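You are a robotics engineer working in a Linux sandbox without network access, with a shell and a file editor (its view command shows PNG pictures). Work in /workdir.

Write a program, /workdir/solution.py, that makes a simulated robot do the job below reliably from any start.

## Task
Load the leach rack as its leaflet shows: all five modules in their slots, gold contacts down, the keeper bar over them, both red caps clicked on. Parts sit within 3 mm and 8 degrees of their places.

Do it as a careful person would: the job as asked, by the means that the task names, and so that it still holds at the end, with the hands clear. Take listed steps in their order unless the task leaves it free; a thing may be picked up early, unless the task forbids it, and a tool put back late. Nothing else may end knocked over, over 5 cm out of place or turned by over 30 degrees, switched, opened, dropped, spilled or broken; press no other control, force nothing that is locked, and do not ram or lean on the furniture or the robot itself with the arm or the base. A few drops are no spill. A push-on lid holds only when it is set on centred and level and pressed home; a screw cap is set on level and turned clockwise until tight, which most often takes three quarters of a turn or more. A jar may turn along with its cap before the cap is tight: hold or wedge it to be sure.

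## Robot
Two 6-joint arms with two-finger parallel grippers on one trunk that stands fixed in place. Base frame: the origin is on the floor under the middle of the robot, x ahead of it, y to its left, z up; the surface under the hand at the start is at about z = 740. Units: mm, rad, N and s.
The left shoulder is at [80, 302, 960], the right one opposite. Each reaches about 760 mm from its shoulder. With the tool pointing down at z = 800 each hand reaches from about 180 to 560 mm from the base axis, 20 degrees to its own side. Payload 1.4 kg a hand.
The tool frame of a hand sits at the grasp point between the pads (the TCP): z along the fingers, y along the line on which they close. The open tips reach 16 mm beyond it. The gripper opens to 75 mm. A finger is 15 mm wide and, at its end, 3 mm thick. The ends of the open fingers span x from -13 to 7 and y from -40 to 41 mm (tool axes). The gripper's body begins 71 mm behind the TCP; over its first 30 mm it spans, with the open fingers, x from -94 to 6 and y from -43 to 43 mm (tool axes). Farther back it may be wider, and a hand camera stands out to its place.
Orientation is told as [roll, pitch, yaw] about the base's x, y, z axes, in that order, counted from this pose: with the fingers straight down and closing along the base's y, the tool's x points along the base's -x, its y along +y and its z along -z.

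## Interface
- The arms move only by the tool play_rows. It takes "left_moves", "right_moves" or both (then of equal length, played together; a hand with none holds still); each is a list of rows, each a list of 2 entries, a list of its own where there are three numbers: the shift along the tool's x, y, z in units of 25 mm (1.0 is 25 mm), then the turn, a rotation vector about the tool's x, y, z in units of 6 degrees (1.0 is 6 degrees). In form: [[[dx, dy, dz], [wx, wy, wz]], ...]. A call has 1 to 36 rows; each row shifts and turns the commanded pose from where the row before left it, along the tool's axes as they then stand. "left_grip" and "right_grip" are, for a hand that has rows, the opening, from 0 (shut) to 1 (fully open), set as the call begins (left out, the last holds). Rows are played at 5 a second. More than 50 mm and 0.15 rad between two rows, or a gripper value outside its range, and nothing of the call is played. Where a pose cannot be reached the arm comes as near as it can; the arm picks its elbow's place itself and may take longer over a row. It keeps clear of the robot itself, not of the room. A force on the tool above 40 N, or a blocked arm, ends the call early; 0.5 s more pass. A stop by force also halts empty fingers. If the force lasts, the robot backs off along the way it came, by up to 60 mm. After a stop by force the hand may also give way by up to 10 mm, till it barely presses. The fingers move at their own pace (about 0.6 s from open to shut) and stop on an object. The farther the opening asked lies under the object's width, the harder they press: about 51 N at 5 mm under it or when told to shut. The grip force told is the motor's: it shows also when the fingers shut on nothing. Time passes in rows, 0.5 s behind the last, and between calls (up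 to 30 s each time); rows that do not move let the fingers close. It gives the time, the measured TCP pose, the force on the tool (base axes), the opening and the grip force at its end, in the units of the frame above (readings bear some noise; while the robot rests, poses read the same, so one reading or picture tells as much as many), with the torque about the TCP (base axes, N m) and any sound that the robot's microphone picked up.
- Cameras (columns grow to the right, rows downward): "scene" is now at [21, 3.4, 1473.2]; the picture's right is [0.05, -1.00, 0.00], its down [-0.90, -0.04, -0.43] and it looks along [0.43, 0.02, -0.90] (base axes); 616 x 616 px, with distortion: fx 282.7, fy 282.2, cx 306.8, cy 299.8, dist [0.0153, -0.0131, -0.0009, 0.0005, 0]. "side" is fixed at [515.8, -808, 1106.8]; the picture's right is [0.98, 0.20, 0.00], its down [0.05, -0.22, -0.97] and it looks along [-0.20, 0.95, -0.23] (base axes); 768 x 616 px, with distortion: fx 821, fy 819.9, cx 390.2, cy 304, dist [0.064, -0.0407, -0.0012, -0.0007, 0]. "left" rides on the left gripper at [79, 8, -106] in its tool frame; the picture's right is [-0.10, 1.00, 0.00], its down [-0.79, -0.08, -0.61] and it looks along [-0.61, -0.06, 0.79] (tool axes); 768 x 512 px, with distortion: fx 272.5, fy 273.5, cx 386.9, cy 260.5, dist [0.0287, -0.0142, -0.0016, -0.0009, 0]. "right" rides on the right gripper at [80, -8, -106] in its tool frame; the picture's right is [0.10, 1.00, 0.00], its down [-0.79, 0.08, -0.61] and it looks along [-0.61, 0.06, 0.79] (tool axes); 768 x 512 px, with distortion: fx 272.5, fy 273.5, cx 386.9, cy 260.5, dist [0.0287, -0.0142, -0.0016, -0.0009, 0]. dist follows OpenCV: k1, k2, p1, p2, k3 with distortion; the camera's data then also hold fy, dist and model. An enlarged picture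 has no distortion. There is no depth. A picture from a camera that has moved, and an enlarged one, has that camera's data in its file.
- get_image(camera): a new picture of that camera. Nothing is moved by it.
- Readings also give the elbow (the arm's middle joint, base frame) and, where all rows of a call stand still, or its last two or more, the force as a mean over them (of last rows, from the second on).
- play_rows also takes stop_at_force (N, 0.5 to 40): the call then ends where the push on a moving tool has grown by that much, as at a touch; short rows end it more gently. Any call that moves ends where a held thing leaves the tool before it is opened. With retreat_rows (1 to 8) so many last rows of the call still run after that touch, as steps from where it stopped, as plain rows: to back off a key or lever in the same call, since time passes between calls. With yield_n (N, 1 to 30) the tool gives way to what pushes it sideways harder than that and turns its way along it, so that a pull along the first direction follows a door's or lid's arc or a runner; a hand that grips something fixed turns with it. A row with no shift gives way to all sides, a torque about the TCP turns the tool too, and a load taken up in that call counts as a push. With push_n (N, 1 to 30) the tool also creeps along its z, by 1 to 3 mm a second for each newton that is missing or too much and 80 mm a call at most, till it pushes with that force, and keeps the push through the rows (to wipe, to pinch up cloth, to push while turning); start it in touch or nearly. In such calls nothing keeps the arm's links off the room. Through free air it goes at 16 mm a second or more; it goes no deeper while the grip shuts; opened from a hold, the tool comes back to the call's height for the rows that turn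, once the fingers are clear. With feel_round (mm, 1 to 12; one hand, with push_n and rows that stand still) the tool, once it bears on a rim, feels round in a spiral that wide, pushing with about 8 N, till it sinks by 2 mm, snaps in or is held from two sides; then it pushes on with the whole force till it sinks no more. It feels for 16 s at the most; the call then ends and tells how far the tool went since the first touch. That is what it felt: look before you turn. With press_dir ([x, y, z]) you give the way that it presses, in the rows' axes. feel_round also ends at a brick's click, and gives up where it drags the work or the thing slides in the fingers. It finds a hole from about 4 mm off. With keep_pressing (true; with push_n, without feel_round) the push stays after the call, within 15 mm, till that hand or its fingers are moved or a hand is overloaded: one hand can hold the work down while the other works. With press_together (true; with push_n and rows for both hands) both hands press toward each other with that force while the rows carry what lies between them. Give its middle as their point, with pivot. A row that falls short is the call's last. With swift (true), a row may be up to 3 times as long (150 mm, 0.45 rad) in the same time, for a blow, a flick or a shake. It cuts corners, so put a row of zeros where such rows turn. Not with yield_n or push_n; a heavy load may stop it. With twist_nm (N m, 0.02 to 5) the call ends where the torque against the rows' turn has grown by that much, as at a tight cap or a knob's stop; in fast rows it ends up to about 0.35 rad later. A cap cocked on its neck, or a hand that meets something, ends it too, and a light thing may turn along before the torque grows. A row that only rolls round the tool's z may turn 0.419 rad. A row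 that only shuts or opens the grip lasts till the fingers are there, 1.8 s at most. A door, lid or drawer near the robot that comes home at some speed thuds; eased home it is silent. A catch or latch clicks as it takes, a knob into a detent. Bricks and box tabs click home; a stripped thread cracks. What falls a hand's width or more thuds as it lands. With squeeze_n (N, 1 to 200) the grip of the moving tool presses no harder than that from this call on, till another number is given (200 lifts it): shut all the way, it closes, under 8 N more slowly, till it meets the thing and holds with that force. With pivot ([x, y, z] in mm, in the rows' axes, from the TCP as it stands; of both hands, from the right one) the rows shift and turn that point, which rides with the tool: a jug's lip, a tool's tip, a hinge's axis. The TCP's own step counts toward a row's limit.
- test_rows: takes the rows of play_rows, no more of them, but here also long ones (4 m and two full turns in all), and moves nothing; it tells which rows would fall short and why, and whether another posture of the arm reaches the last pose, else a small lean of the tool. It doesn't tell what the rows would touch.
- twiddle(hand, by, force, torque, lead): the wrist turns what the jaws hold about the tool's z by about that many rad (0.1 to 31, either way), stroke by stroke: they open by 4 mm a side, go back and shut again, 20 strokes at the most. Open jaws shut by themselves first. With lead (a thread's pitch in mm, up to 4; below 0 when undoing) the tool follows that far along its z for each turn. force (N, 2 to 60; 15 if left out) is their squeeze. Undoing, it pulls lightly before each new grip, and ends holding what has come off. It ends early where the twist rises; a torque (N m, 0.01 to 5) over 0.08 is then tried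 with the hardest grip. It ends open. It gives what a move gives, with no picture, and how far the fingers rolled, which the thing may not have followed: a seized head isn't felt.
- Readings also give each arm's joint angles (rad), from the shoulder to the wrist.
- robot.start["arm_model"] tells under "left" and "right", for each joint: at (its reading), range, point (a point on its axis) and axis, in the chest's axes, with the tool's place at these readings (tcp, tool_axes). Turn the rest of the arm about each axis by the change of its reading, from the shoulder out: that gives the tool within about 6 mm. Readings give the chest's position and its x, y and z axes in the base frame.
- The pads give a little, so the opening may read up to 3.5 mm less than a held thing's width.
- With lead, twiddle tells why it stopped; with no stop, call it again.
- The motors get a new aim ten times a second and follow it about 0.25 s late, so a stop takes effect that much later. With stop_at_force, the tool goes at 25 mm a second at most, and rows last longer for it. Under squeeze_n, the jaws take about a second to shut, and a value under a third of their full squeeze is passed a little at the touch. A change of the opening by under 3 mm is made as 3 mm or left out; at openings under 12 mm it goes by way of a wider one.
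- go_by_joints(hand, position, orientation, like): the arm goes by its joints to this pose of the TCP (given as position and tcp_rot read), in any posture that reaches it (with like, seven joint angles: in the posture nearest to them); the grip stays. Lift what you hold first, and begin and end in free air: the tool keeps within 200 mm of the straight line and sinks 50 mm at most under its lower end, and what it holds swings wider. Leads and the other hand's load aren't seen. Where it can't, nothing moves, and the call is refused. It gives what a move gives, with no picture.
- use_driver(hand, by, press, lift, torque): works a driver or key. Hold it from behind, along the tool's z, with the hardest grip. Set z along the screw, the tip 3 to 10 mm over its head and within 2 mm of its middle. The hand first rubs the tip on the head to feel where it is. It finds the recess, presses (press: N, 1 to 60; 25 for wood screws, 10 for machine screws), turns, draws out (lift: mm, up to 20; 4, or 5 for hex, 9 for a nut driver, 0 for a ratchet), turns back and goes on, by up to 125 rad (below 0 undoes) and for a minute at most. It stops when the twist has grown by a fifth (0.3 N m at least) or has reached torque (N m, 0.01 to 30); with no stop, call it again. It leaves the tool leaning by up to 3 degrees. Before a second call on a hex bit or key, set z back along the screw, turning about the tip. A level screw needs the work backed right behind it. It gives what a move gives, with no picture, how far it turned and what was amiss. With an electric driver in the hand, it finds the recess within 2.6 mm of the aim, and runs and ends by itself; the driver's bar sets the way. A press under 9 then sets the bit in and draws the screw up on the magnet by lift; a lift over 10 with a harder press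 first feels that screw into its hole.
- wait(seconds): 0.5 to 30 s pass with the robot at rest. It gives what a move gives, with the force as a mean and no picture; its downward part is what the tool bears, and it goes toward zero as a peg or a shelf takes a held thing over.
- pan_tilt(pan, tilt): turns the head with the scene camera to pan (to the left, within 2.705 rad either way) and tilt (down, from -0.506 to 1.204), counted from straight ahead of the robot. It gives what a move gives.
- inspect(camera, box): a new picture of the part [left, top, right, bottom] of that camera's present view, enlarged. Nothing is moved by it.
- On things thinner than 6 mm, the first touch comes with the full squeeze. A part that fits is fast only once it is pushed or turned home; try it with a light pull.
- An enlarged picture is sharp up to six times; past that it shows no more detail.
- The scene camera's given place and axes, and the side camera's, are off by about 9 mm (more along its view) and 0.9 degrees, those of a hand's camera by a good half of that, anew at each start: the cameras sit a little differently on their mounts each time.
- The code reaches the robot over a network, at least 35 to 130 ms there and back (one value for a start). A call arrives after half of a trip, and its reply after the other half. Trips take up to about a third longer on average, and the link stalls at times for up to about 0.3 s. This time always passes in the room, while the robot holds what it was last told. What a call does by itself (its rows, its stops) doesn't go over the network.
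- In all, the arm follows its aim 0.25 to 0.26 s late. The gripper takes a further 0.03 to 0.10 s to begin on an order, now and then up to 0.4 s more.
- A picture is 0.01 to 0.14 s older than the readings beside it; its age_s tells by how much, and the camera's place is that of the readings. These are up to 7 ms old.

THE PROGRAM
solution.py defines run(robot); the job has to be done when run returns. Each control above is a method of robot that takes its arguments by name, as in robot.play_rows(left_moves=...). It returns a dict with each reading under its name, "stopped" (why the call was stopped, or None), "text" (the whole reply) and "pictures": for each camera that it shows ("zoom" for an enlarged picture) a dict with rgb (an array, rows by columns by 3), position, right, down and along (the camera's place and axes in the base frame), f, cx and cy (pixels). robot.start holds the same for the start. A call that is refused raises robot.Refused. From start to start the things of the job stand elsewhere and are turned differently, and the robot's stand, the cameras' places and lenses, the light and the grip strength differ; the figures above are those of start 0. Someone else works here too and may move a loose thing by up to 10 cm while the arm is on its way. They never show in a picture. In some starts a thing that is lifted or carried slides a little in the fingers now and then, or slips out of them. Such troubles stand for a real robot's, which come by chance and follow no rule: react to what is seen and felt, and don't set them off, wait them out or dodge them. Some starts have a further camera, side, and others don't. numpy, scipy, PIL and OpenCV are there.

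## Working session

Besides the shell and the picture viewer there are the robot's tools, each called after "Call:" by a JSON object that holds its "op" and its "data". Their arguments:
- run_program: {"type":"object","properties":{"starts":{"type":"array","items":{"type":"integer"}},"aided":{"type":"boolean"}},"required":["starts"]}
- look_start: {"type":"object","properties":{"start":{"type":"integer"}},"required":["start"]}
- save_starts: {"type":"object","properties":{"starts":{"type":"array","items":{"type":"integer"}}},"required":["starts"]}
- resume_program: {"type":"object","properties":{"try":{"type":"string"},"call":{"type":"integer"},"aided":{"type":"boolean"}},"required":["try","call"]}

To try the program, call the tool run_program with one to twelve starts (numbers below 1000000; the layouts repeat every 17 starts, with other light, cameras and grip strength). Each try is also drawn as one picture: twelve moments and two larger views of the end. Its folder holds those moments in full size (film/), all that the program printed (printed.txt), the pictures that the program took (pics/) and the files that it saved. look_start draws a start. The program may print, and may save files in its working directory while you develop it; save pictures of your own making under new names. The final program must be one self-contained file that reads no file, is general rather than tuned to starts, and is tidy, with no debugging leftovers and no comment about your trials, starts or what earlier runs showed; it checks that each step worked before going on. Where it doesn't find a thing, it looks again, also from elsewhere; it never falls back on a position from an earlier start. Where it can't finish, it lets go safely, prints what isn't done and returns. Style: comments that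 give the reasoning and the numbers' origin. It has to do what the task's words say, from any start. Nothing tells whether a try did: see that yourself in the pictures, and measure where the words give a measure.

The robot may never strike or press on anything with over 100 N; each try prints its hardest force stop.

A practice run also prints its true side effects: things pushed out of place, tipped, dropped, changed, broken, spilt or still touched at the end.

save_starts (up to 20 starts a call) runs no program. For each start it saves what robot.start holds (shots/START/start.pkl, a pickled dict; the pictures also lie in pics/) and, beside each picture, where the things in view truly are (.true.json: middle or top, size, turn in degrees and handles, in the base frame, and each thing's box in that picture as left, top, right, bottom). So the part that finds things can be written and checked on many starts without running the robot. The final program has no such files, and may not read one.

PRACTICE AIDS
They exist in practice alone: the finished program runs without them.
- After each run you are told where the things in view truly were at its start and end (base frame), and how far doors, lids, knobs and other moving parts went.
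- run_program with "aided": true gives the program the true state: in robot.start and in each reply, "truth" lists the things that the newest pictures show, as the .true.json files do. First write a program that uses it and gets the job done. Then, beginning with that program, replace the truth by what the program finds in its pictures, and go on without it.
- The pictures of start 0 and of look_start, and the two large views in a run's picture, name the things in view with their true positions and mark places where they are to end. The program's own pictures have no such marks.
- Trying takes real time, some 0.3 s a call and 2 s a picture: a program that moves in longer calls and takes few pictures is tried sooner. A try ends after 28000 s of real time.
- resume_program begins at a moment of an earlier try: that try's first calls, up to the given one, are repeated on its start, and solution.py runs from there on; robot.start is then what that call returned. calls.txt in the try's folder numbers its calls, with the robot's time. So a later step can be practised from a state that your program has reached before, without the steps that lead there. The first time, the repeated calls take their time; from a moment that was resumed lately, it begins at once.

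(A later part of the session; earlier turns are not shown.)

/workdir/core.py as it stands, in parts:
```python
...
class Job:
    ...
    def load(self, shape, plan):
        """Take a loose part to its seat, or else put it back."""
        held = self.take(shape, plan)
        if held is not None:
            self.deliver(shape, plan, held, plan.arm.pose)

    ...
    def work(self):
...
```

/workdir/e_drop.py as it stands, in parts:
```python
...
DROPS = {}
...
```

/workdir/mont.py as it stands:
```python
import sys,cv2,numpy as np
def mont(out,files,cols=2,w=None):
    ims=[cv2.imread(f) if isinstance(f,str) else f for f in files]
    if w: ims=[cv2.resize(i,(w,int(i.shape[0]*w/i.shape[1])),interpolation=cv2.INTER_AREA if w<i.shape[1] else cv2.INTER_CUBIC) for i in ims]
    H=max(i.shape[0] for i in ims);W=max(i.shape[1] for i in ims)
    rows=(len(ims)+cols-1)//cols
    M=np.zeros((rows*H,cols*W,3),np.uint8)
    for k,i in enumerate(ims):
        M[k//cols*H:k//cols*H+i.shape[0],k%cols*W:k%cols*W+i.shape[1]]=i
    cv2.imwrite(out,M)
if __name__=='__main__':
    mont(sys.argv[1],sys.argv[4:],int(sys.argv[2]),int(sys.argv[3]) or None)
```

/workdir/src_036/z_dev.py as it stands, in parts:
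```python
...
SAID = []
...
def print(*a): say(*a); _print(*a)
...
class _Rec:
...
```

```bash
cd /workdir && cat src/c_arm.py src/b_view.py; cat src/z_dev.py dr.py dp.py ck.py t36.py t32.py
```

```text
# ---------------------------------------------------------------- arms

JOINTS = [0, 1, 3, 4, 5, 6]     # the third of the seven listed joints is a dummy


class Chain:
    """Kinematics of one arm, from the start's arm_model."""

    def __init__(self, model, chest):
        self.zero = np.array(model["at"])[JOINTS]
        self.low, self.high = np.array(model["range"])[JOINTS].T
        self.low[2] = 0.2       # keeps the elbow from straightening, where the arm's aim is ill defined
        self.points = apply(chest, np.array(model["point"])[JOINTS])
        self.axes = unit(np.array(model["axis"])[JOINTS]) @ chest[:3, :3].T
        self.tool = chest @ frame(model["tcp"], Rotation.from_matrix(np.array(model["tool_axes"]).T).as_matrix())

    def links(self, q):
        """The tool's pose, and a point on each joint's axis with that axis."""
        pose, points, axes = np.eye(4), [], []
        for point, axis, angle in zip(self.points, self.axes, q - self.zero):
            points.append(pose[:3, :3] @ point + pose[:3, 3])
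            axes.append(pose[:3, :3] @ axis)
            turn = rot(axis * angle)
            pose = pose @ frame(point - turn @ point, turn)
        return pose @ self.tool, np.array(points), np.array(axes)

    def pose(self, q):
        return self.links(q)[0]

    def jacobian(self, q):
        pose, points, axes = self.links(q)
        return pose, np.vstack([np.cross(axes, pose[:3, 3] - points).T, axes.T])

    def solve(self, goal, q):
        """Joint angles for that pose by damped steps from q, and the error left in mm."""
        weight, left = np.array([1, 1, 1, 200, 200, 200.0]), np.inf
        for _ in range(40):
            pose, jacobian = self.jacobian(q)
            error = np.r_[goal[:3, 3] - pose[:3, 3], rotvec(goal[:3, :3] @ pose[:3, :3].T)] * weight
            before, left = left, np.linalg.norm(error)
            if left < 0.005 or left > 0.99 * before:       # there, or up against a joint's limit
                break
            jacobian *= weight[:, None]
            step = np.linalg.solve(jacobian.T @ jacobian + np.eye(6) * (1 + 5 * left), jacobian.T @ error)
            q = np.clip(q + step * min(1, 0.4 / np.abs(step).max()), self.low, self.high)
        return q, left


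# A joint comes to rest this far short of its aim (rad), on the side that it came from.
FRICTION_LAG = np.array([0.005, 0.018, 0.009, 0.009, 0.009, 0.007])
STIFFNESS = np.array([80, 80, 80, 10, 10, 10.0])    # N m per rad, from the joints' give under a push
ROW_MM, ROW_RAD = 40.0, 0.13    # under the limits of a row, 50 mm and 0.15 rad


class Link:
    """The robot's controls, with a count of the sounds heard and the sides whose commanded pose is uncertain."""

    def __init__(self, robot):
        self.robot = robot
        self.sounds, self.out_of_step = collections.Counter(), set()

    def call(self, control, **arguments):
        reply = getattr(self.robot, control)(**arguments)
        for line in reply.get("text", "").splitlines():
            if line.startswith("heard"):
                self.sounds.update(re.findall(r"\w+", line))
        return reply

    def picture(self, camera, box=None):
        if box is None:
            return self.call("get_image", camera=camera)["pictures"][camera]
        return self.call("inspect", camera=camera, box=box)["pictures"]["zoom"]


class Arm:
    """One arm. Poses are true ones: the motors' angles plus offsets found with the hand camera."""

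    def __init__(self, link, side):
        self.link, self.side = link, side
        self.sign = 1 if side == "left" else -1
        start = link.robot.start
        chest = frame(start["chest position"], Rotation.from_matrix(np.array(start["chest axes"]).T).as_matrix())
        self.chain = Chain(start["arm_model"][side], chest)
        self.offsets = np.zeros(6)
        self.mount = MOUNTS[side]
        self.lens = View(start["pictures"][side], self.mount)
        self.lag = {1: FRICTION_LAG.copy(), -1: -FRICTION_LAG}      # by the side a joint comes from
        self.take_reading(start)
        self.wanted, self.aim, self.sides = self.motors, self.motors, np.ones(6)
        self.command = self.chain.pose(self.aim)

    def take_reading(self, reply):
        self.reply = reply
        turn = Rotation.from_euler("xyz", reply[self.side + "_tcp_rot"]).as_matrix() @ pointing_down(0, 0)
        read = frame(reply[self.side + "_position"], turn)
        self.motors = self.chain.solve(read, np.array(reply[self.side + "_joint angles"])[JOINTS])[0]
        self.opening = reply[self.side + "_grip_width"]

    @property
    def pose(self):
        return self.chain.pose(self.motors + self.offsets)

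    @property
    def hand(self):
        return gripper(round(self.opening)), self.pose

    def angles(self, goal):
        """Motor angles that truly put the tool there."""
        q, error = self.chain.solve(goal, self.chain.zero)
        if error > 3:
            q, error = self.chain.solve(goal, self.motors + self.offsets)
        if error > 3:
            raise Trouble(f"the {self.side} arm does not reach {goal[:3, 3].round()}")
        return q - self.offsets

    def play(self, aims, opening=None, **options):
        """Play rows through these motor angles; long legs are cut into rows of allowed length."""
        rows = []
        for aim in aims:
            count = 1
            while True:
                poses = [self.command] + [self.chain.pose(q) for q in np.linspace(self.aim, aim, count + 1)[1:]]
                steps = np.array([gap(a, b) for a, b in zip(poses, poses[1:])])
                excess = max(np.linalg.norm(steps[:, :3], axis=1).max() / ROW_MM,
                             np.linalg.norm(steps[:, 3:], axis=1).max() / ROW_RAD)
                if excess <= 1:
                    break
                count = int(count * excess) + 1
            rows += [[list(step[:3] / 25), list(step[3:] / (6 * DEG))] for step in steps]
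            self.aim, self.command = np.array(aim), poses[-1]
        if opening is not None:
            options[self.side + "_grip"] = opening / FULL_OPENING
        for first in range(0, len(rows), 36):
            self.take_reading(self.link.call("play_rows", **{self.side + "_moves": rows[first:first + 36]}, **options))
            if self.reply["stopped"]:
                self.wanted = self.aim = self.motors
                self.command = self.chain.pose(self.aim)
                self.link.out_of_step.update(("left", "right"))
                return False
        return True

    def get_in_step(self):
        """Rows are steps from the commanded pose, which a stop leaves uncertain in both arms; this sets it anew."""
        if self.side in self.link.out_of_step:
            turn = Rotation.from_matrix(self.command[:3, :3] @ pointing_down(0, 0).T)
            try:
                self.take_reading(self.link.call(
                    "go_by_joints", hand=self.side, position=list(self.command[:3, 3]),
                    orientation=list(turn.as_euler("xyz")), like=list(np.insert(self.aim, 2, 0))))
            except self.link.robot.Refused:
                return      # the learnt lags take up the few millimetres that are left
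            if not self.reply["stopped"]:
                self.link.out_of_step.remove(self.side)

    def follow(self, path, opening=None, **options):
        """Go through these motor angles, aiming beyond each by the lag that friction will cause."""
        aims, last = [], self.wanted
        for q in path:
            sides = np.where(np.abs(q - last) > 0.002, np.sign(last - q), self.sides)
            if (sides != self.sides).any():
                self.sides = sides
                aims.append(last - self.lags())
            aims.append(q - self.lags())
            last = q
        self.wanted = last
        if not self.play(aims + aims[-1:], opening, **options):
            raise Trouble(f"the {self.side} arm was stopped: {self.reply['stopped']}")

    def lags(self):
        return np.where(self.sides > 0, self.lag[1], self.lag[-1])

    def grip(self, opening, **options):
        self.play([self.aim], opening, **options)

    def line(self, start, shift, count):
        """Motor angles along a straight shift from the angles start, in count legs."""
        pose, path = self.chain.pose(start + self.offsets), [start + self.offsets]
        for part in np.arange(1, count + 1) / count:
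            path.append(self.chain.solve(shifted(pose, shift * part), path[-1])[0])
        return [q - self.offsets for q in path[1:]]

    def slide(self, shift, step=12.0, **options):
        self.follow(self.line(self.wanted, shift, int(np.linalg.norm(shift) / step) + 1), **options)

    def crossing(self, end, height):
        """Motor angles for the way up to that height, across, and down to the angles end."""
        def raised(q):
            rise = height - self.chain.pose(q + self.offsets)[2, 3]
            return [q] + (self.line(q, Z * rise, int(rise / 20) + 1) if rise > 1 else [])

        up, down = raised(self.wanted), raised(end)
        count = int(np.abs(down[-1] - up[-1]).max() / 0.1) + 2
        across = [raised(q)[-1] for q in np.linspace(up[-1], down[-1], count)[1:-1]]
        return up[1:] + across + down[::-1]

    def approach(self, goal, run_up=30.0, height=None, opening=None):
        """Come down on the goal so that every joint arrives on the move and from a known side."""
        end = self.angles(goal)
        lead = self.line(end, Z * run_up, 1)[0] - end
        # Joints that a plain descent hardly turns get a run of their own, early in the descent.
        extra = np.where(lead < -0.002, -1, 1) * np.maximum(FRICTION_LAG + 0.016 - np.abs(lead), 0)
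        top = end + lead + extra
        height = height or self.chain.pose(top + self.offsets)[2, 3]
        self.follow(self.crossing(top, height)
                    + [end + lead * 2 / 3 + extra / 2, end + lead / 3 + extra / 6, end], opening)
        for side in (1, -1):
            self.lag[side] += np.where(self.sides == side, 0.3 * np.clip(self.motors - end, -0.01, 0.01), 0)

    def press(self, force):
        """Aim so far beyond the present pose that the joints' springs push straight down with this force."""
        jacobian = self.chain.jacobian(self.wanted + self.offsets)[1]
        give = -force * jacobian[2] / 1000 / STIFFNESS
        if not self.play([self.wanted - self.lags() + give] * 2):
            raise Trouble(f"the {self.side} arm was stopped: {self.reply['stopped']}")

    def picture(self, points=None):
        """A view from the hand camera, enlarged round these points if any are given."""
        box = None if points is None else zoom_box(self.lens, self.pose @ self.mount, points, 3)
        picture = self.link.picture(self.side, box)
        return View(picture, self.pose @ self.mount, [self.hand])


def zoom_box(lens, pose, points, most):
    """A box round the points with the picture's proportions, enlarging so many times at the most."""
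    pixels = np.clip(lens.pixels(points, pose), 0, lens.size)
    low, high = pixels.min(0), pixels.max(0)
    size = lens.size * np.clip(((high - low) / lens.size).max(), 1 / most, 1)
    corner = np.clip((low + high - size) / 2, 0, lens.size - size)
    return [int(v) for v in np.r_[corner, corner + size]]


class Head:
    """The scene camera, turned once toward the work and then left still."""

    def __init__(self, link):
        self.link = link
        self.error = np.eye(4)

    def turn_to(self, point):
        toward = point - np.array(self.link.robot.start["pictures"]["scene"]["position"])
        tilt = np.arctan2(-toward[2], np.hypot(*toward[:2]))
        self.link.call("pan_tilt", pan=float(np.arctan2(toward[1], toward[0])), tilt=float(min(tilt, 1.2)))
        picture = self.link.picture("scene")
        self.lens = View(picture, given_pose(picture))

    def picture(self, points):
        picture = self.link.picture("scene", zoom_box(self.lens, self.lens.pose @ self.error, points, 6))
        return View(picture, given_pose(picture) @ self.error)


def square(middle, half):
    return np.asarray(middle) + np.array([[1, 1, 0], [1, -1, 0], [-1, 1, 0], [-1, -1, 0]]) * half


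# ---------------------------------------------------------------- pictures

def given_pose(picture):
    axes = np.array([picture["right"], picture["down"], picture["along"]]).T
    return frame(picture["position"], Rotation.from_matrix(axes).as_matrix())


class View:
    """A picture with its lens, the best known pose of its camera, and the hand that is in the way."""

    def __init__(self, picture, pose, hiding=()):
        self.hiding = list(hiding)
        self.rgb = picture["rgb"].astype(np.float32)
        self.size = np.array(self.rgb.shape[1::-1])
        self.focal = np.array([picture["f"], picture.get("fy", picture["f"])], float)
        self.centre = np.array([picture["cx"], picture["cy"]], float)
        self.dist = np.array(picture.get("dist", np.zeros(5)), float)
        self.pose = pose
        self.tints = {}

    def tinted(self, tint):
        if tint not in self.tints:
            self.tints[tint] = tint(cv2.GaussianBlur(self.rgb, (0, 0), 0.8)).astype(np.float32)
        return self.tints[tint]

    @property
    def eye(self):
        return self.pose[:3, 3]

    def pixels(self, points, pose=None):
        pose = self.pose if pose is None else pose
        local = (np.asarray(points, float) - pose[:3, 3]) @ pose[:3, :3]
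        depth = np.maximum(local[..., 2], 1.0)
        x, y = local[..., 0] / depth, local[..., 1] / depth
        k1, k2, p1, p2, k3 = self.dist
        r = np.minimum(x * x + y * y, 3.5)      # the lens model holds only inside the picture
        radial = 1 + r * (k1 + r * (k2 + r * k3))
        bent = np.stack([x * radial + 2 * p1 * x * y + p2 * (r + 2 * x * x),
                         y * radial + 2 * p2 * x * y + p1 * (r + 2 * y * y)], -1)
        return bent * self.focal + self.centre

    def on_plane(self, pixels, z):
        """Where the rays through these pixels reach height z."""
        lens = np.array([[self.focal[0], 0, self.centre[0]], [0, self.focal[1], self.centre[1]], [0, 0, 1]])
        flat = cv2.undistortPoints(np.asarray(pixels, float).reshape(-1, 1, 2), lens, self.dist)[:, 0]
        rays = np.c_[flat, np.ones(len(flat))] @ self.pose[:3, :3].T
        return self.eye + rays * ((z - self.eye[2]) / np.minimum(rays[:, 2], -1e-3))[:, None]

    def inside(self, pixels, margin=2):
        return np.all((pixels > margin) & (pixels < self.size - 1 - margin), axis=-1)

    def scale(self, points):
        """Pixels to a millimetre at these points."""
        return self.focal[0] / np.maximum((np.asarray(points) - self.eye) @ self.pose[:3, 2], 1.0)

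    def normals(self, points, directions, pose=None):
        """Pixels of points on edges, and the edges' normals in the picture."""
        pixels = self.pixels(points, pose)
        along = unit(self.pixels(points + 0.1 * directions, pose) - pixels + 1e-12)
        return pixels, np.c_[along[:, 1], -along[:, 0]]


def sample(image, pixels):
    flat = pixels.reshape(-1, 2).astype(np.float32)
    padded = np.vstack([flat, np.zeros((1000 - len(flat) % 1000, 2), np.float32)])     # remap wants a grid
    values = cv2.remap(image, padded.reshape(-1, 1000, 2), None, cv2.INTER_LINEAR,
                       borderMode=cv2.BORDER_REPLICATE)
    return values.reshape((-1,) + image.shape[2:])[:len(flat)].reshape(pixels.shape[:-1] + image.shape[2:])


def steepest_rise(image, pixels, normals, reach):
    """Along each normal, the place where the image rises most, and by how much in a pixel."""
    steps = np.arange(-reach - 0.5, reach + 0.51, 0.5)
    profile = sample(image, pixels[:, None] + normals[:, None] * steps[:, None])
    rise = profile[:, 2:] - profile[:, :-2]
    best = np.clip(rise.argmax(1), 1, rise.shape[1] - 2)
    before, peak, after = (rise[np.arange(len(rise)), best + k] for k in (-1, 0, 1))
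    between = np.clip(0.5 * (before - after) / np.minimum(before - 2 * peak + after, -1e-6), -1, 1)
    return pixels + normals * (steps[1:-1][best] + 0.5 * between)[:, None], peak


# ---------------------------------------------------------------- hand camera against its fingers

# The hand cameras as designed (tool frame); the true mounts differ by some millimetres.
MOUNTS = {"left": frame([79.66, 7.98, -106.26], rot([-0.4968, -0.5475, 1.60134])),
          "right": frame([79.47, -7.68, -106.93], rot([-0.53363, -0.4838, 1.41516]))}

# Edges of the fingers that the hand camera sees, measured in its pictures: both ends as
# (x, distance from the pad's face, z), the finger that has the edge (0 both, 1 the plain one,
# 2 the one with the toothed rail), the side on which the background lies, and the sample count.
FINGER_EDGES = [((7.0, 2.84, 14.03), (7.06, 6.57, -7.21), 0, 1, 8),
                ((7.27, 7.13, -12.03), (7.32, 20.02, -42.99), 0, 1, 14),
                ((1.07, 0.24, 15.53), (-5.1, 0.15, 14.71), 0, -1, 3),
                ((-7.96, -0.12, 10.96), (-35.25, 1.25, -19.78), 0, -1, 12),
                ((3.01, 24.68, -62.82), (-24.01, 24.38, -62.97), 1, 1, 10),
                ((5.96, 24.19, -57.98), (5.75, 24.36, -66.98), 2, 1, 4),
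                ((1.98, 25.31, -69.63), (-15.04, 25.3, -69.62), 2, 1, 6),
                ((7.89, -27.0, -64.73), (7.74, -17.0, -64.63), 2, 1, 5),
                ((6.39, 0.62, 15.26), (4.39, 0.02, 15.26), 0, -1, 1)]
FULL_OPENING = 75.0


def find_mount(side, views):
    """The hand camera's pose in the tool frame, from the outline of the open fingers."""
    points, directions = [], []
    for (start, end, owner, sense, count), finger in itertools.product(FINGER_EDGES, (-1, 1)):
        if owner in (0, 1 if (finger < 0) == (side == "left") else 2):
            line = np.linspace(start, end, 2 * count + 1)[1::2]
            points.append((line + Y * FULL_OPENING / 2) * [1, finger, 1])
            directions += [unit(np.subtract(end, start) * [1, finger, 1]) * sense * finger] * count
    points, directions = np.vstack(points), np.array(directions)

    # Over several pictures the background averages out, while the dark fingers stay.
    view = views[0]
    mean = np.mean([each.rgb for each in views], axis=0)
    grey = cv2.cvtColor(mean, cv2.COLOR_RGB2GRAY)
    soft = cv2.GaussianBlur(np.log(grey + 15), (0, 0), 2.5)
    slope = np.dstack([cv2.Sobel(soft, -1, 1, 0), cv2.Sobel(soft, -1, 0, 1)]) / 8
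    shifts = np.array(list(itertools.product(np.arange(-18, 18.1, 1.5), repeat=3)))
    normals = view.normals(points, directions, MOUNTS[side])[1]
    tried = view.pixels(points - shifts[:, None], MOUNTS[side])
    score = np.clip((sample(slope, tried) * normals).sum(-1), -0.02, 0.05).mean(1)
    score -= 0.03 * sample(np.log(grey + 15) + mean.std(-1) / 8, tried - 4 * normals).mean(1)

    def mount(x):
        return frame(MOUNTS[side][:3, 3] + x[:3], rot(x[3:]) @ MOUNTS[side][:3, :3])

    x = np.r_[shifts[score.argmax()], 0, 0, 0]
    grey = cv2.GaussianBlur(grey, (0, 0), 0.7)
    for reach in (8, 6, 4, 2.5):
        pixels, normals = view.normals(points, directions, mount(x))
        edges, rise = steepest_rise(grey, pixels, normals, reach)

        def misfit(x):
            across = ((view.pixels(points, mount(x)) - edges) * normals).sum(1)
            return np.r_[across[rise > 4] / (reach / 8), x[:3] / 6, x[3:] / 0.005]

        x = least_squares(misfit, x, loss="cauchy").x
    return mount(x)


# ---- dev logging
import pickle as _pk, traceback as _tb
np.set_printoptions(suppress=True, precision=3, linewidth=170)
NOTES = []
LIMIT = globals().get('LIMIT', [1300])
SAID = []
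def say(*a): SAID.append(' '.join(map(str, a)))
_print = print
def print(*a): say(*a); _print(*a)
def dg(v): return '[' + ' '.join('%.1f' % a for a in np.r_[v[:3], v[3:] / DEG]) + ']'
def note(tag, **kw):
    if 'view' in kw: kw['pose'] = kw.pop('view').pose; kw['pic'] = list(_Rec.log[-1][2]['pictures'].values())[0]
    NOTES.append(dict(tag=tag, call=len(_Rec.log), **kw))
class _Rec:
    log = []
    def __init__(s, r): s._r = r; s.start = r.start; s.Refused = r.Refused; s.truth = r.start.get('truth')
    def __getattr__(s, n):
        f = getattr(s._r, n)
        def g(**kw):
            if len(_Rec.log) >= LIMIT[0]: raise SystemError('call limit')
            r = f(**kw); _Rec.log.append((n, kw, dict(r)))
            if len(_Rec.log) > 650: _Rec.log[-1][2].pop('pictures', None)
            if r.get('truth'): s.truth = r['truth']
            if r.get('stopped'): print('  [stopped]', len(_Rec.log), n, r['stopped'])
            for l in r.get('text', '').splitlines():
                if l.startswith('heard'): (say if 'snap' in l else print)('  [%d %s]' % (len(_Rec.log), l))
            return r
        return g
_fit = Fit.__init__
def _logged(self, shape, prior, prior_doubt, views, others=(), start=None, **kw):
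    _fit(self, shape, prior, prior_doubt, views, others, start, **kw)
    NOTES.append(dict(tag='fit', call=len(_Rec.log), shape=shape.name, prior=prior, start=start, prior_doubt=prior_doubt, pose=self.pose, share=self.share,
                      views=[(v.call, v.pose.copy()) for v in views], points=[shape.outline(v, self.pose, others)[0] for v in views]))
Fit.__init__ = _logged
_ap = Arm.approach
def _approach(self, goal, *a, **kw):
    lag = {k: v.copy() for k, v in self.lag.items()}
    _ap(self, goal, *a, **kw)
    NOTES.append(dict(tag='approach', call=len(_Rec.log), side=self.side, end=self.wanted.copy(), aim=self.aim.copy(), motors=self.motors.copy(), sides=self.sides.copy(), lag=lag, offsets=self.offsets.copy(),
                      J=self.chain.jacobian(self.wanted + self.offsets)[1], lead=self.line(self.wanted, Z * 30, 1)[0] - self.wanted))
Arm.approach = _approach
_view = View.__init__
def _v(self, *a): _view(self, *a); self.call = len(_Rec.log)
View.__init__ = _v
np.set_printoptions(legacy='1.25')
_run = run
def run(robot):
    try: _run(_Rec(robot))
    except Exception: print(_tb.format_exc()[-330:])
    open('said.txt', 'w').write('\n'.join(SAID) + '\n')
    _pk.dump(dict(start=robot.start, calls=_Rec.log, notes=NOTES), open('log.pkl', 'wb'))
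# summary of the drop experiments of a run
import sys,glob,re
for d in sorted(glob.glob('runs/%03d_*'%int(sys.argv[1]))):
    if len(sys.argv)>2 and not any(d.endswith('t'+s) for s in sys.argv[2:]): continue
    print('==',d[5:]);on=False;seen=set()
    for l in open(d+'/said.txt'):
        l=l.rstrip()
        if l.startswith('DROP'): on=True
        if not on or l.startswith(('Trying','  hover','   measure','  check','  down','survey','place_rack')) or 'dropped' in l: continue
        if l.startswith('      spot'):
            w=l.split()
            if 'True' not in l or float(w[5])<.5: continue
        k=re.sub(r'[-\d.]+','',l)
        if l.startswith(('TROUBLE','plan_h','      spot')) and (k,round(sum(map(float,re.findall(r'-?\d+\.\d',l)))/8)) in seen: continue
        seen.add((k,round(sum(map(float,re.findall(r'-?\d+\.\d',l)))/8)))
        if l.startswith(('tion.py','    ~','  File','    job','    self','    if','Sys','        ')): continue
        print(re.sub(r' +',' ',l)[:130])
# head pictures after each drop
import sys,glob,pickle,re,cv2,numpy as np
from mont import mont
ims=[]
for d in sorted(glob.glob('runs/%03d_*'%int(sys.argv[1]))):
    if len(sys.argv)>2 and not any(d.endswith('t'+s) for s in sys.argv[2:]): continue
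    L=pickle.load(open(d+'/log.pkl','rb'))['calls']
    for l in open(d+'/said.txt'):
        if l.startswith('DROP'):
            k=int(l.split()[1]);left=l.split()[2]=='long'
            z=[c[2]['pictures']['zoom']['rgb'] for c in L[k:k+14] if c[0]=='inspect' and c[1]['camera']=='scene']
            if len(z)<3: continue
            im=np.ascontiguousarray(z[2 if left else 1][:,:,::-1]);cv2.putText(im,d[-4:]+' '+str(k),(5,30),0,1,(0,0,255),2);ims.append(im)
mont('v/a.png',ims,min(4,len(ims)),330)
# summary of a run: python ck.py 26
import glob,sys,re,numpy as np
for d in sorted(sum((glob.glob('runs/%03d_*'%int(a)) for a in sys.argv[1:]),[])):
    L=open(d+'/said.txt').read().splitlines();o=[];cur=None
    for l in L:
        m=re.match(r'(long|short|keeper|cap|rack)[a-z ]* (left|right) (\S+) .*lean (-?\d+)',l)
        if m: cur=[m[1][0].upper()+m[2][0]+m[4],0,0,0,''];o.append(cur)
        elif l.startswith('survey'): o.append(['sv'+l.split()[1],None])
        elif l.startswith('TROUBLE'): o.append(['!!'+l[7:50],None])
        elif cur:
            cur[1]+=l.startswith('   take');cur[2]+=l.startswith('  hover');cur[3]+=l.startswith('  down')
            if 'slid' in l: cur[4]+='s'
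            if l.startswith('  press'): cur[4]+='p'
            if 'otherwise' in l: cur[4]+='o'
    print(d[5:],' '.join(c[0] if c[1] is None else '%s:%d/%d/%d%s'%(*c[:4],c[4][:6]) for c in o))
# dry run of the planning on made-up layouts
import sys,pickle,time,os,numpy as np
from final import *
st=pickle.load(open('shots/0/start.pkl','rb'))
class R: start=st
class Dry(Job):
    def take_stock(s): pass
    def survey(s,w):
        if not s.loose: s.loose=s.kept
    def release(s,*a): pass
    def take(s,shape,plan):
        s.loose=[p for p in s.loose if apart(p[1],plan.pose)>1]
        plan.arm.motors=plan.arm.angles(plan.pose@plan.grasp)
        s.out.append('%s%s%d/%.0f'%(shape.name[0].upper(),plan.arm.side[0],round(np.arcsin(plan.grasp[0,2])/DEG),plan.cost))
        s.held=inverse(plan.grasp);return s.held
    def load(s,shape,plan): s.take(shape,plan);s.seated.append(SEATS[len(s.seated)])
    def set_down(s,arm,shape,goal): s.kept=s.loose+[(shape,goal@s.held)];s.out.append('->%d,%d'%tuple((goal@s.held)[:2,3]-s.rack[:2,3]))
def layout(x,y,rng):
    J=Dry(R);J.out=[];J.rack=level([x,y,756],0);J.board=level([x-30,y,748],0)
    for a in J.arms:
        def slide(shift,a=a,**k): a.motors=a.chain.solve(shifted(a.pose,shift),a.motors)[0]
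        a.slide=slide
    for sh,o in [(LONG,(-30,135)),(LONG,(-30,180)),(LONG,(-30,225)),(SHORT,(10,-130)),(SHORT,(10,-175))]:
        p=level([x+o[0],y+o[1],748],0);J.loose.append((sh,p));J.holders.append((HOLDERS[sh],p))
    for sh in (BAR,CAP,CAP):
        while True:
            o=rng.uniform([-185,-240],[125,150]);p=level([x+o[0],y+o[1],748],rng.uniform(-3,3));p[2,3]=min(748,J.floor(p[:3,3]))
            if sh is BAR and rng.random()<.4: p=level([x,y-232,748],0)
            if p[0,3]>230 and all(clearance(sh,p,*t)>12 for t in J.surroundings()): break
        J.loose.append((sh,p))
    return J
k=int(sys.argv[1])
for i,(x,y) in enumerate([(x,y) for x in map(int,sys.argv[2].split(',')) for y in(-180,-130,-80,-30,20,70,120)]):
    if i%2!=k: continue
    J=layout(x,y,np.random.default_rng(1000*x+y+int(os.environ.get('SEED',0))));desc=' '.join('%d,%d/%d'%(*(p[:2,3]-[x,y]),yaw_of(p)/DEG) for s,p in J.loose[5:]);t0=time.time()
    try:
        for _ in range(14):
            if len(J.seated)==8: break
            J.next_step()
        r='ok' if len(J.seated)==8 else 'LOOP'
    except Trouble as t: r='FAIL '+str(t)
    print(x,y,desc,'|',' '.join(J.out),'| drawn %d'%J.drawn,r,'%.0fs'%(time.time()-t0),flush=True)
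# survey regression on saved pictures: whole tiles and random crops; list finds that are not true things
from t31 import *
from multiprocessing import Pool
def crop(p,rng):
    h,w=p['rgb'].shape[:2];cw,ch=rng.integers(int(.45*w),w),rng.integers(int(.45*h),h);x,y=rng.integers(0,w-cw+1),rng.integers(0,h-ch+1)
    q=dict(p);q['rgb']=p['rgb'][y:y+ch,x:x+cw].copy();q['cx']=p['cx']-x;q['cy']=p['cy']-y;return q
def one(d):
    try: J,err,tiles=setup(d)
    except Exception as e: return d+' setup '+repr(e)[:60]
    J.vacant=[];finds=[];out=''
    for f,p in tiles:
        finds+=J.spot_parts(S.View(p,S.given_pose(p)@err))
    J.loose=J.sift(finds,[k for k,_ in S.SEATS]);c=S.collections.Counter(s.name for s,_ in J.loose)
    cnt=[c[n] for n in('long module','short module','keeper bar','cap')]
    out='%s %d %s'%(d[5:],len(tiles),cnt)
    bad=[p for s,p in J.loose if s in S.HOLDERS and min(np.hypot(*(p[:2,3]-J.rack[:2,3]-o)) for o in ([(-30,135),(-30,180),(-30,225)] if s is S.LONG else [(10,-130),(10,-175)]))>7]
    if cnt!=[3,2,1,2] or bad: out+=' !! '+show(J)
    rng=np.random.default_rng(1)
    for f,p in tiles[:0]:
        for _ in range(3):
            for _,s,pose in J.spot_parts(S.View(crop(p,rng),S.given_pose(p)@err)):
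                if not any(s is k and S.apart(pose,pl)<15 for k,pl in J.loose): out+=' FALSE %s %s %s'%(f[-12:-9],s.name,pose[:2,3].round())
    return out
if __name__=='__main__':
    ds=[d for a in sys.argv[1:] for d in sorted(glob.glob(f'runs/{int(a):03d}_*'))]
    with Pool(os.cpu_count()) as P:
        for r in P.imap(one,ds): print(r,flush=True)
```

```bash
cd /workdir && cat t31.py; echo ------; cat t38.py; echo ------; cat t39.py; echo -----; python dr.py 37; nproc
```

```text
# offline survey on a run's saved pictures
import sys,glob,json,os,importlib,cv2,numpy as np
S=importlib.import_module(os.environ.get('MOD','final'))
RK={0:(420,70),1:(520,-80),5:(520,-80),2:(470,-30),10:(470,-30),3:(570,20),4:(470,20),9:(470,20),6:(420,-80),7:(420,-80),8:(470,70),12:(470,70),15:(470,70),11:(520,-30),13:(420,-30),14:(470,-130),16:(420,20)}
def pic(f):
    p=json.load(open(f[:-4]+'.json'));p['rgb']=cv2.imread(f)[:,:,::-1].copy();return p
def setup(d):
    start=int(d.split('start')[1].rstrip('/'));fs=sorted(glob.glob(d+'/pics/*.png'));fs=[f for f in fs if '/000_' not in f]
    k=max(i for i,f in enumerate(fs[:17]) if f.endswith('_right.png'))
    zs=fs[k+1:]
    p=pic(zs[0]);v=S.View(p,S.given_pose(p))
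    c=v.on_plane(v.size/2,757)[0]
    by=S.best_of(S.settle(S.RACK,S.level(c,0),v,[],15,S.spread(15,2)) for _ in (0,)).pose
    rack=S.level([*RK[start%17],757],0)
    def misfit(x):
        moved=S.nudged(v.pose,x)@S.inverse(v.pose)@by
        return np.r_[S.gap(rack,moved)/S.spread([.2,.2,.7],[.3,.3,.1]),x/S.spread([10,10,20],1)]
    err=S.nudged(np.eye(4),S.least_squares(misfit,np.zeros(6)).x)
    J=S.Job.__new__(S.Job);J.rack=rack;J.board=rack@S.frame([-30,0,-8]);J.loose=[];J.seated=[];J.holders=[];J.failed=[];J.finds=[]
    tiles=[]
    for f in zs[3:14]:
        if not f.endswith('zoom.png'):break
        p=pic(f)
        if abs(p['position'][2]-v.pose[2,3])>50:break
        tiles.append((f,p))
    return J,err,tiles
def show(J): return '; '.join('%s %d %d %d'%(s.name[:5],*p[:2,3].round(),round(np.degrees(S.yaw_of(p)))) for s,p in J.loose)
if __name__=='__main__':
    J,err,tiles=setup(sys.argv[1])
    for f,p in tiles:
        J.spot_parts(S.View(p,S.given_pose(p)@err));print(f[-12:-9],show(J))
------
import sys,pickle,numpy as np
from final import *
st=pickle.load(open('shots/0/start.pkl','rb'))
class R: start=st
for (x,y) in [(520,-130),(470,-30),(520,20),(470,70)]:
  for o in [(113,16),(97,0),(100,-40),(100,40)]:
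    J=Job(R);J.rack=level([x,y,756],0);J.board=level([x-30,y,748],0)
    p=level([x+o[0],y+o[1],0],2.7);p[2,3]=J.floor(p[:3,3]);J.loose=[(CAP,p)]
    out=[]
    for n in (0,5,6,7):
        J.seated=SEATS[:n]
        pl=J.plan(CAP,p,J.free_spots(CAP,p)[:2],J.rack)
        out.append('%d:%.1f'%(n,pl.cost))
    print(x,y,o,*out,flush=True)
------
import sys,pickle,time,numpy as np
from final import *
st=pickle.load(open('shots/0/start.pkl','rb'))
class R: start=st
J=Job(R);J.rack=level([470,0,756],0);J.board=level([440,0,748],0)
UP=frame([0,-15,1.5],rot(-X*90*DEG))
A,B=J.arms
for x,y,z in [(400,0,870),(440,0,870),(440,0,900),(400,-50,870)]:
 for tilt in (15,30):
  for side,off in [(0,20),(0,-20),(180,20),(180,-20)]:
    row=[]
    for yaw in range(0,360,20):
        stand=level([x,y,z],yaw*DEG)@frame(rotation=rot(-X*tilt*DEG))
        g=level([0,0,0],side*DEG)@grasp_of(0,-22*DEG,off)
        goal=stand@inverse(UP)@g
        c=J.strain(A,goal,30,[])
        if c<4:
            hand=[(gripper(44),goal)]
            b=min((cost+J.strain(B,w@gr,op,hand),round(np.arcsin(gr[0,2])/DEG),gr[0,3].round()) for cost,arm,gr,op in J.grips(SHORT) if arm is B and gr[0,2]>-.1 for w in turned(SHORT,stand))
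            row.append('%d:%.1f/%.1f(%d)'%(yaw,c,*b[:2]) if b[0]<9 else '%d:x'%yaw)
    print(x,y,z,'tilt',tilt,side,off,'|',*row,flush=True)
-----
== 037_start901
DROP 63 long module 3 18
 spot 69 long module True 1.0 [484.1 89.0 756.2 19.2 19.8 90.5]
long module left 0.53 [395. 263. 748.] lean 12 [-3.7 0. 32.6] 28 yaws 2 -90 2
 take 71 60 [0.6 -2.4 59.9 0.4 0.2 0.1] [0.98 0.98] [-0.2 1.3 0.0 -0.5 -0.0 -0.1]
 take 73 0 [-0.3 0.1 0.2 -0.0 -0.0 -0.0] [0.59 1. 0.59] [-0.8 1.3 -0.1 -0.6 -0.0 -0.1]
long module left 0.69 [394. 308. 748.] lean 12 [-3.7 0. 32.6] 28 yaws 2 -90 2
 take 93 60 [0.1 -3.2 58.2 0.7 -0.0 0.1] [0.98 0.98] [-0.2 2.2 0.0 -0.5 -0.0 -0.0]
 take 95 0 [0.0 0.4 0.2 -0.5 0.3 0.1] [0.64 0.99 0.65] [-1.8 2.3 -0.2 -0.2 0.0 -0.1]
short module left 0.98 [449. -46. 748.] lean 22 [-4.1 0. 33. ] 28 yaws 2 -90 2
 take 115 60 [0.6 1.3 61.7 0.0 -0.1 -0.3] [0.63 0.63] [0.0 -1.6 0.0 -0.2 -0.0 0.2]
 take 117 0 [0.1 -1.4 0.9 -0.1 -0.1 -0.1] [0.7 0.71 0.61] [0.1 -1.9 -0.2 -0.4 0.0 0.2]
DROP 121 short module 9 25
 spot 127 long module True 0.98 [396.2 85.7 756.5 -21.1 20.3 -86.1]
 spot 127 long module True 0.96 [440.2 86.8 756.3 -20.3 19.6 -86.3]
short module left 1.6 [447. -91. 748.] lean 32 [-4.4 0. 32.9] 28 yaws 2 -90 2
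 take 129 60 [-3.5 0.7 61.2 0.5 -0.4 -0.7] [0.73 0.73] [3.1 -2.3 0.9 -0.5 -0.0 0.6]
 take 131 0 [0.6 0.9 -0.4 -0.0 -0.0 -0.1] [0.67 0.74 0.62] [3.2 -2.6 1.6 -0.7 -0.0 0.7]
 slid 1
TROUBLE 152 no short module is within reach
 spot 156 short module True 0.94 [461.4 88.7 755.3 -19.5 -20.0 90.4]
 spot 164 long module True 0.75 [389.2 88.5 750.5 -20.8 -21.5 91.1]
Not finished: no short module is within reach. Not in place: 1 x short module, 1 x keeper bar, 2 x cap
== 037_start903
DROP 92 long module 3 18
 spot 98 long module True 0.98 [472.2 -43.2 755.2 19.4 18.8 86.8]
 spot 98 long module True 0.98 [516.2 -43.2 754.9 -18.2 18.7 -90.1]
long module left 0.91 [440. 185. 747.] lean 22 [-4.1 0. 33. ] 28 yaws -1 -90 2
 take 100 60 [0.7 -1.7 61.0 0.3 0.0 -0.2] [0.97 0.97] [-0.8 0.9 -0.0 -0.4 -0.0 0.2]
 take 102 0 [1.3 0.1 0.2 -0.2 -0.2 -0.1] [0.7 0.97 0.51] [-1.3 0.9 0.0 -0.3 -0.0 0.2]
short module right 0.9 [ 471. -172. 747.] lean 22 [-4.1 0. 33. ] 28 yaws -2 90 2
 take 119 60 [-1.3 1.2 59.5 -0.6 0.0 0.3] [0.92 0.92] [1.3 -0.8 0.2 0.6 -0.0 -0.3]
 take 121 0 [2.6 -1.1 -0.1 0.0 -0.1 0.0] [0.63 0.95 0.62] [-1.1 -0.7 -0.1 0.7 -0.0 -0.4]
 take 123 0 [-0.7 -0.5 0.1 -0.0 0.3 -0.0] [0.62 0.99 0.66] [-0.7 -0.6 -0.3 0.9 -0.0 -0.3]
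short module right 0.64 [ 469. -217. 747.] lean 12 [-3.7 0. 32.6] 28 yaws -2 90 2
 take 140 60 [0.6 3.5 61.3 -0.4 -0.3 0.3] [0.95 0.95] [1.0 -2.4 0.1 0.4 -0.0 -0.2]
 take 142 0 [0.0 -0.1 -0.4 -0.2 -0.1 -0.1] [0.66 0.93 0.49] [2.4 -2.4 0.6 0.4 0.0 -0.1]
DROP 146 short module 2 18
 spot 152 long module True 1.0 [428.3 -41.2 755.4 20.2 19.5 86.7]
short module right 0.66 [ 474. -218. 747.] lean 12 [-3.7 0. 32.6] 28 yaws 1 90 2
 take 154 60 [3.1 1.6 60.7 -0.1 -0.2 3.7] [0.66 0.65] [-2.0 -0.9 -0.1 0.3 0.0 -3.7]
 take 156 0 [0.6 -1.2 -0.6 0.7 0.2 0.3] [0.59 0.64 0.47] [-1.0 -1.0 0.0 -0.2 0.0 -4.1]
 slid 1

== 037_start905
DROP 45 long module 9 21
 spot 50 long module True 0.99 [478.3 123.7 748.0 0.4 0.4 -21.4]
long module left 1.83 [442. 189. 748.] lean 32 [-4.4 0. 32.9] 28 yaws -2 -90 2
 take 53 60 [0.8 -1.0 59.7 0.1 0.2 -0.2] [0.65 0.66] [-1.0 -0.2 -0.0 -0.3 -0.0 0.3]
 take 55 0 [2.2 -0.1 0.8 0.0 -0.1 -0.1] [0.53 0.64 0.54] [-3.8 -0.0 -0.6 -0.3 -0.0 0.3]
long module left 0.85 [444. 234. 748.] lean 22 [-4.1 0. 33. ] 28 yaws -2 -90 2
 take 72 60 [5.4 0.3 60.6 0.4 0.2 -0.0] [0.72 0.7 ] [-4.3 -0.5 -0.2 -0.4 -0.0 -0.1]
 take 74 0 [0.6 0.0 0.9 0.1 -0.3 -0.2] [0.54 0.74 0.53] [-4.0 -0.6 -0.5 -0.5 -0.0 0.1]
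plan_handover 4 s 3.5 [478.3 123.7 748.0 0.4 0.4 -21.4]
long module left 3.55 [478. 124. 748.] lean 12 [-3.7 0. 22.6] 40 yaws -21 8 1
 near [0.99] [-2.0 -0.3 -1.8 0.1 0.5 -0.0]
 take 94 60 [1.2 1.0 62.5 0.1 -0.8 0.3] [0.99 0.99] [-2.0 -0.5 -1.6 -0.2 0.6 -0.2]
 take 96 0 [0.1 -0.2 -0.2 0.3 1.3 0.2] [0.9 0.82 0.98] [-2.0 -0.8 -1.2 -0.4 -0.7 -0.1]
 sunk [1.1 -0.1 5.4 -0.4 1.1 -0.2] [-0.2, -0.8, 4.3]
 opening 28.8
long module right 1.36 [407. 6. 871.] lean 22 [-48.1 0. 33. ] 28 yaws 19 90 2
 take 102 60 [-3.6 15.8 59.0 0.5 -1.2 0.2] [0.79 0.7 ] [1.3 0.9 1.0 -0.4 1.0 -0.4]
 take 104 0 [4.5 -0.0 -1.0 -1.6 0.3 -0.2] [0.77 0.54 0.82] [-2.1 2.0 1.5 1.0 0.7 -0.5]
 take 106 0 [0.8 0.2 -1.2 -0.0 0.9 -0.2] [0.81 0.57 0.82] [-1.5 1.9 1.4 1.0 0.1 -0.5]
 opening 2.2
short module right 1.11 [ 471. -123. 748.] lean 22 [-4.1 0. 33. ] 28 yaws -2 90 2
 take 127 60 [-1.1 -0.3 60.9 -0.5 -0.1 0.4] [0.93 0.93] [-0.1 0.2 0.0 0.5 -0.0 -0.2]
 take 129 0 [-0.6 1.2 0.9 0.3 0.0 0.2] [0.91 0.93 0.54] [0.6 0.1 0.1 0.3 -0.0 -0.4]
short module right 0.84 [ 469. -168. 748.] lean 22 [-4.1 0. 33. ] 28 yaws -2 90 2
 take 146 60 [0.7 1.3 59.5 -0.3 0.1 0.3] [0.95 0.95] [-0.8 -0.3 -0.1 0.2 -0.0 -0.2]
 take 148 0 [0.5 0.1 -1.3 0.1 0.3 0.0] [0.83 0.99 0.53] [-1.1 -0.4 0.0 0.1 0.0 -0.3]
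DROP 152 short module 6 19
 spot 156 short module True 0.98 [467.9 -142.8 748.4 16.7 -2.9 0.7]
 spot 158 long module True 0.98 [429.7 9.5 756.4 20.1 19.3 86.2]
 spot 158 long module True 0.98 [474.0 7.8 756.0 19.0 18.3 86.4]
 spot 158 long module True 1.0 [517.7 5.8 755.8 -17.9 18.7 -90.7]
plan_handover 2 s inf [467.8 -142.8 748.3 17.2 -3.0 0.7]
TROUBLE 158 no short module is within reach
Not finished: no short module is within reach. Not in place: 1 x short module, 1 x keeper bar, 2 x cap
2
```

```bash
cd /workdir && cat > rp.py <<'EOF'
# replay a try's replies to rebuild the Job's state: J,S,L=replay(dir, upto)
import pickle,importlib,os,numpy as np
class Stop(BaseException): pass
def replay(d,upto,mod='solution'):
    S=importlib.import_module(mod);P=pickle.load(open(d+'/log.pkl','rb'));L=P['calls']
    class R:
        start=P['start'];n=0
        class Refused(Exception): pass
        def __getattr__(s,name):
            def f(**kw):
                if s.n>=upto or s.n>=len(L): raise Stop
                if L[s.n][0]!=name: print('diverged at',s.n,name,L[s.n][0]);raise Stop
                s.n+=1;return L[s.n-1][2]
            return f
    S._Rec.log.clear();S.SAID.clear()
    if hasattr(S,'DROPS'): S.DROPS.clear()
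    J=S.Job(S._Rec(R()))
    try: J.work()
    except Stop: pass
    return J,S,L
EOF
grep -n "" runs/037_start901/said.txt | sed -n '/DROP 121/,$p' | cut -c1-190 | grep -v "hover\|measure" | head -50
python - <<'EOF'
import pickle,cv2,numpy as np
from mont import mont
L=pickle.load(open('runs/037_start901/log.pkl','rb'))['calls']
ims=[np.ascontiguousarray(c[2]['pictures']['zoom']['rgb'][:,:,::-1]) for c in L[121:128] if c[0]=='inspect']
L=pickle.load(open('runs/037_start905/log.pkl','rb'))['calls']
ims=ims[-2:]+[np.ascontiguousarray(c[2]['pictures']['zoom']['rgb'][:,:,::-1]) for c in L[155:156] if c[0]=='inspect']
mont('v/a.png',ims,3,520)
EOF
```

```text
69:DROP 121 short module 9 25
70:TROUBLE 122 dropped
71:Trying again: dropped.
72:  check 124 short module 4.3 [0.42]
73:      spot 125 keeper bar False 0.92 [291.9 -70.4 748.3 -2.9 -1.4 84.4]
74:      spot 125 short module False 0.81 [442.7 8.4 748.2 -0.0 -0.0 167.3]
75:      spot 125 short module False 0.79 [447.2 -90.7 748.2 -0.1 -0.0 1.8]
76:      spot 127 short module False 0.77 [443.1 8.4 748.2 -0.0 -0.1 167.4]
77:      spot 127 long module True 0.98 [396.2 85.7 756.5 -21.1 20.3 -86.1]
78:      spot 127 long module True 0.96 [440.2 86.8 756.3 -20.3 19.6 -86.3]
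79:      spot 127 long module True 0.98 [484.1 89.3 756.1 19.1 19.8 90.5]
80:      spot 127 long module True 0.08 [400.6 86.5 756.1 2.7 1.5 89.8]
81:      spot 127 long module True 0.19 [446.4 79.4 756.2 8.3 7.6 79.5]
82:      spot 127 long module True 0.0 [490.4 89.6 756.2 0.0 0.0 92.1]
83:survey 2 [('keeper bar', array([292., -70., 748.])), ('short module', array([443.,   8., 748.])), ('short module', array([447., -91., 748.])), ('cap', array([374., -56., 748.])), ('cap', 
84:short module left 1.6 [447. -91. 748.] lean 32 [-4.4  0.  32.9] 28 yaws 2 -90 2
85:   take 129 60 [-3.5 0.7 61.2 0.5 -0.4 -0.7] [0.73 0.73] [3.1 -2.3 0.9 -0.5 -0.0 0.6]
86:   take 131 0 [0.6 0.9 -0.4 -0.0 -0.0 -0.1] [0.67 0.74 0.62] [3.2 -2.6 1.6 -0.7 -0.0 0.7]
87:     slid 1
97:  down [-0.6 0.1 0.5 -0.2 -0.5 -0.1] [-0.2, -1.7, 2.9]
98:  check 152 short module 0.5 [0.97]
99:TROUBLE 152 no short module is within reach
100:Trying again: no short module is within reach.
101:  check 153 short module 0.0 [0.]
102:      spot 154 keeper bar False 0.92 [291.9 -70.4 748.3 -2.9 -1.4 84.4]
103:      spot 154 short module False 0.82 [443.0 8.4 748.2 -0.0 -0.0 167.3]
104:      spot 156 short module False 0.83 [442.9 8.3 748.2 -0.0 -0.0 167.4]
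105:      spot 156 long module True 0.95 [396.2 85.9 756.5 -21.1 20.3 -86.1]
106:      spot 156 long module True 0.96 [440.2 86.8 756.3 -20.3 19.5 -86.3]
107:      spot 156 long module True 0.98 [484.1 89.1 756.1 19.1 19.8 90.5]
108:      spot 156 long module True 0.09 [400.2 86.5 756.0 3.8 2.6 89.9]
109:      spot 156 long module True 0.31 [439.4 77.9 753.3 -18.6 -20.8 85.8]
110:      spot 156 long module True 0.0 [490.5 89.6 756.2 0.0 0.0 92.0]
111:      spot 156 short module True 0.94 [461.4 88.7 755.3 -19.5 -20.0 90.4]
112:survey 2 [('keeper bar', array([292., -70., 748.])), ('short module', array([443.,   8., 748.])), ('cap', array([374., -56., 748.])), ('cap', array([317., 145., 748.]))]
113:TROUBLE 156 no short module is within reach
114:Trying again: no short module is within reach.
115:  check 157 short module 0.0 [0.]
116:      spot 158 keeper bar False 0.92 [291.9 -70.4 748.3 -2.8 -1.4 84.4]
117:      spot 158 short module False 0.82 [443.3 8.3 748.2 -0.0 -0.0 167.3]
118:      spot 160 short module False 0.85 [442.9 8.3 748.2 -0.0 -0.0 167.4]
119:      spot 160 long module True 0.95 [396.2 85.9 756.5 -21.1 20.3 -86.1]
120:      spot 160 long module True 0.96 [440.2 86.8 756.3 -20.3 19.5 -86.3]
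121:      spot 160 long module True 0.98 [484.1 89.0 756.1 19.1 19.7 90.5]
122:      spot 160 long module True 0.06 [400.1 83.0 755.9 20.3 -18.9 -87.7]
123:      spot 160 long module True 0.32 [439.5 77.9 753.3 -18.6 -20.7 85.7]
124:      spot 160 long module True 0.0 [490.4 89.6 756.2 0.0 0.0 92.0]
125:      spot 160 short module True 0.92 [461.4 88.3 755.3 -19.6 -20.0 90.4]
126:survey 2 [('keeper bar', array([292., -70., 748.])), ('short module', array([443.,   8., 748.])), ('cap', array([374., -56., 748.])), ('cap', array([317., 145., 748.]))]
127:TROUBLE 160 no short module is within reach
```

View /workdir/v/a.png

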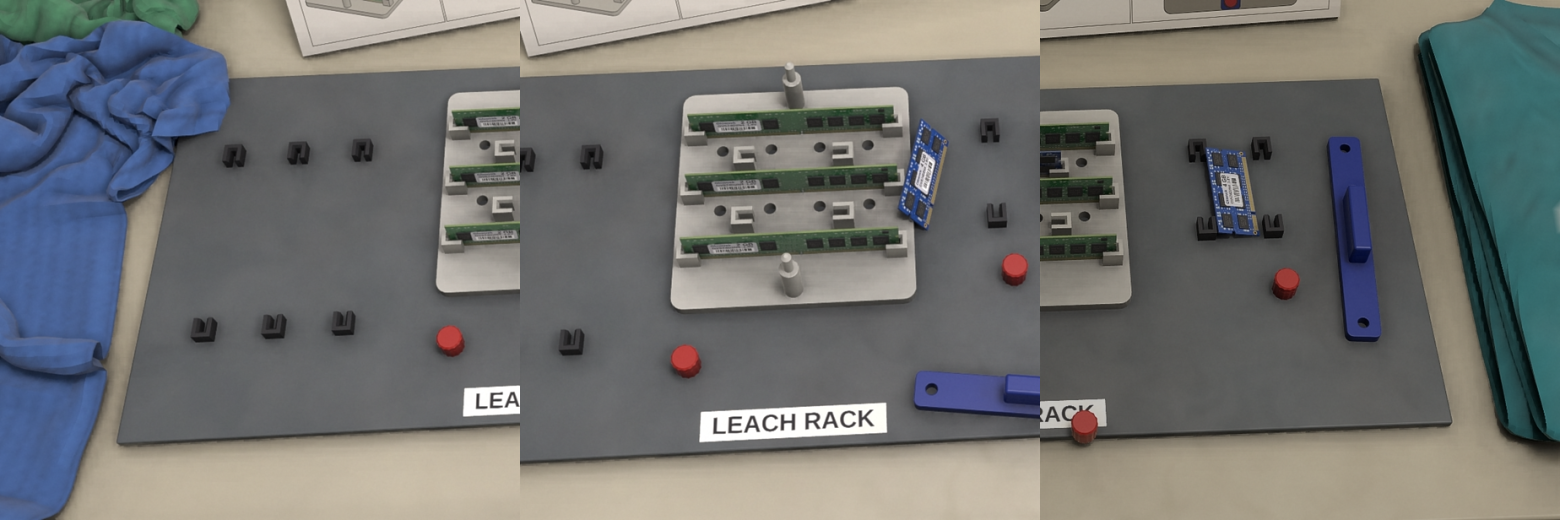

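```bash
cd /workdir && ls -d runs/*start309 runs/*start814 runs/*start817; grep -l "slipped out" runs/*/printed.txt; for d in $(grep -l "slipped out" runs/*/printed.txt | xargs -n1 dirname); do echo "== $d"; grep -n -i "slip\|leave\|left the\|thud" $d/printed.txt $d/calls.txt | cut -c1-220 | head -6; done; grep -h "stopped" runs/*/printed.txt | sed 's/[0-9.]\+/N/g' | cut -c1-120 | sort | uniq -c | sort -rn | head -12
```

```text
runs/030_start309
runs/033_start309
runs/036_start814
runs/036_start817
      2 Trying again: the right arm was stopped: stopped in row N (right hand): the held thing left the tool; the commanded pose
      2   [stopped] N play_rows stopped in row N (left hand): it sank and bears again, or is held from two sides; the commanded 
      1 Trying again: the left arm was stopped: stopped in row N (left hand): the held thing left the tool; the commanded pose i
      1 TROUBLE N the right arm was stopped: stopped in row N (right hand): the force on the tool passed its limit at N N (the r
      1 TROUBLE N the right arm was stopped: stopped in row N (right hand): the arm was blocked; the commanded pose is now the m
      1 TROUBLE N the left arm was stopped: stopped in row N (left hand): the arm was blocked; the commanded pose is now the mea
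      1   [stopped] N play_rows stopped in row N (right hand): the force on the tool passed its limit at N N (the readings are f
      1   [stopped] N play_rows stopped in row N (right hand): the arm was blocked; the commanded pose is now the measured one
      1   [stopped] N play_rows stopped in row N (right hand): it sank and bears again, or is held from two sides; the commanded
      1   [stopped] N play_rows stopped in row N (left hand): the arm was blocked; the commanded pose is now the measured onedirname: missing operand
Try 'dirname --help' for more information.
```

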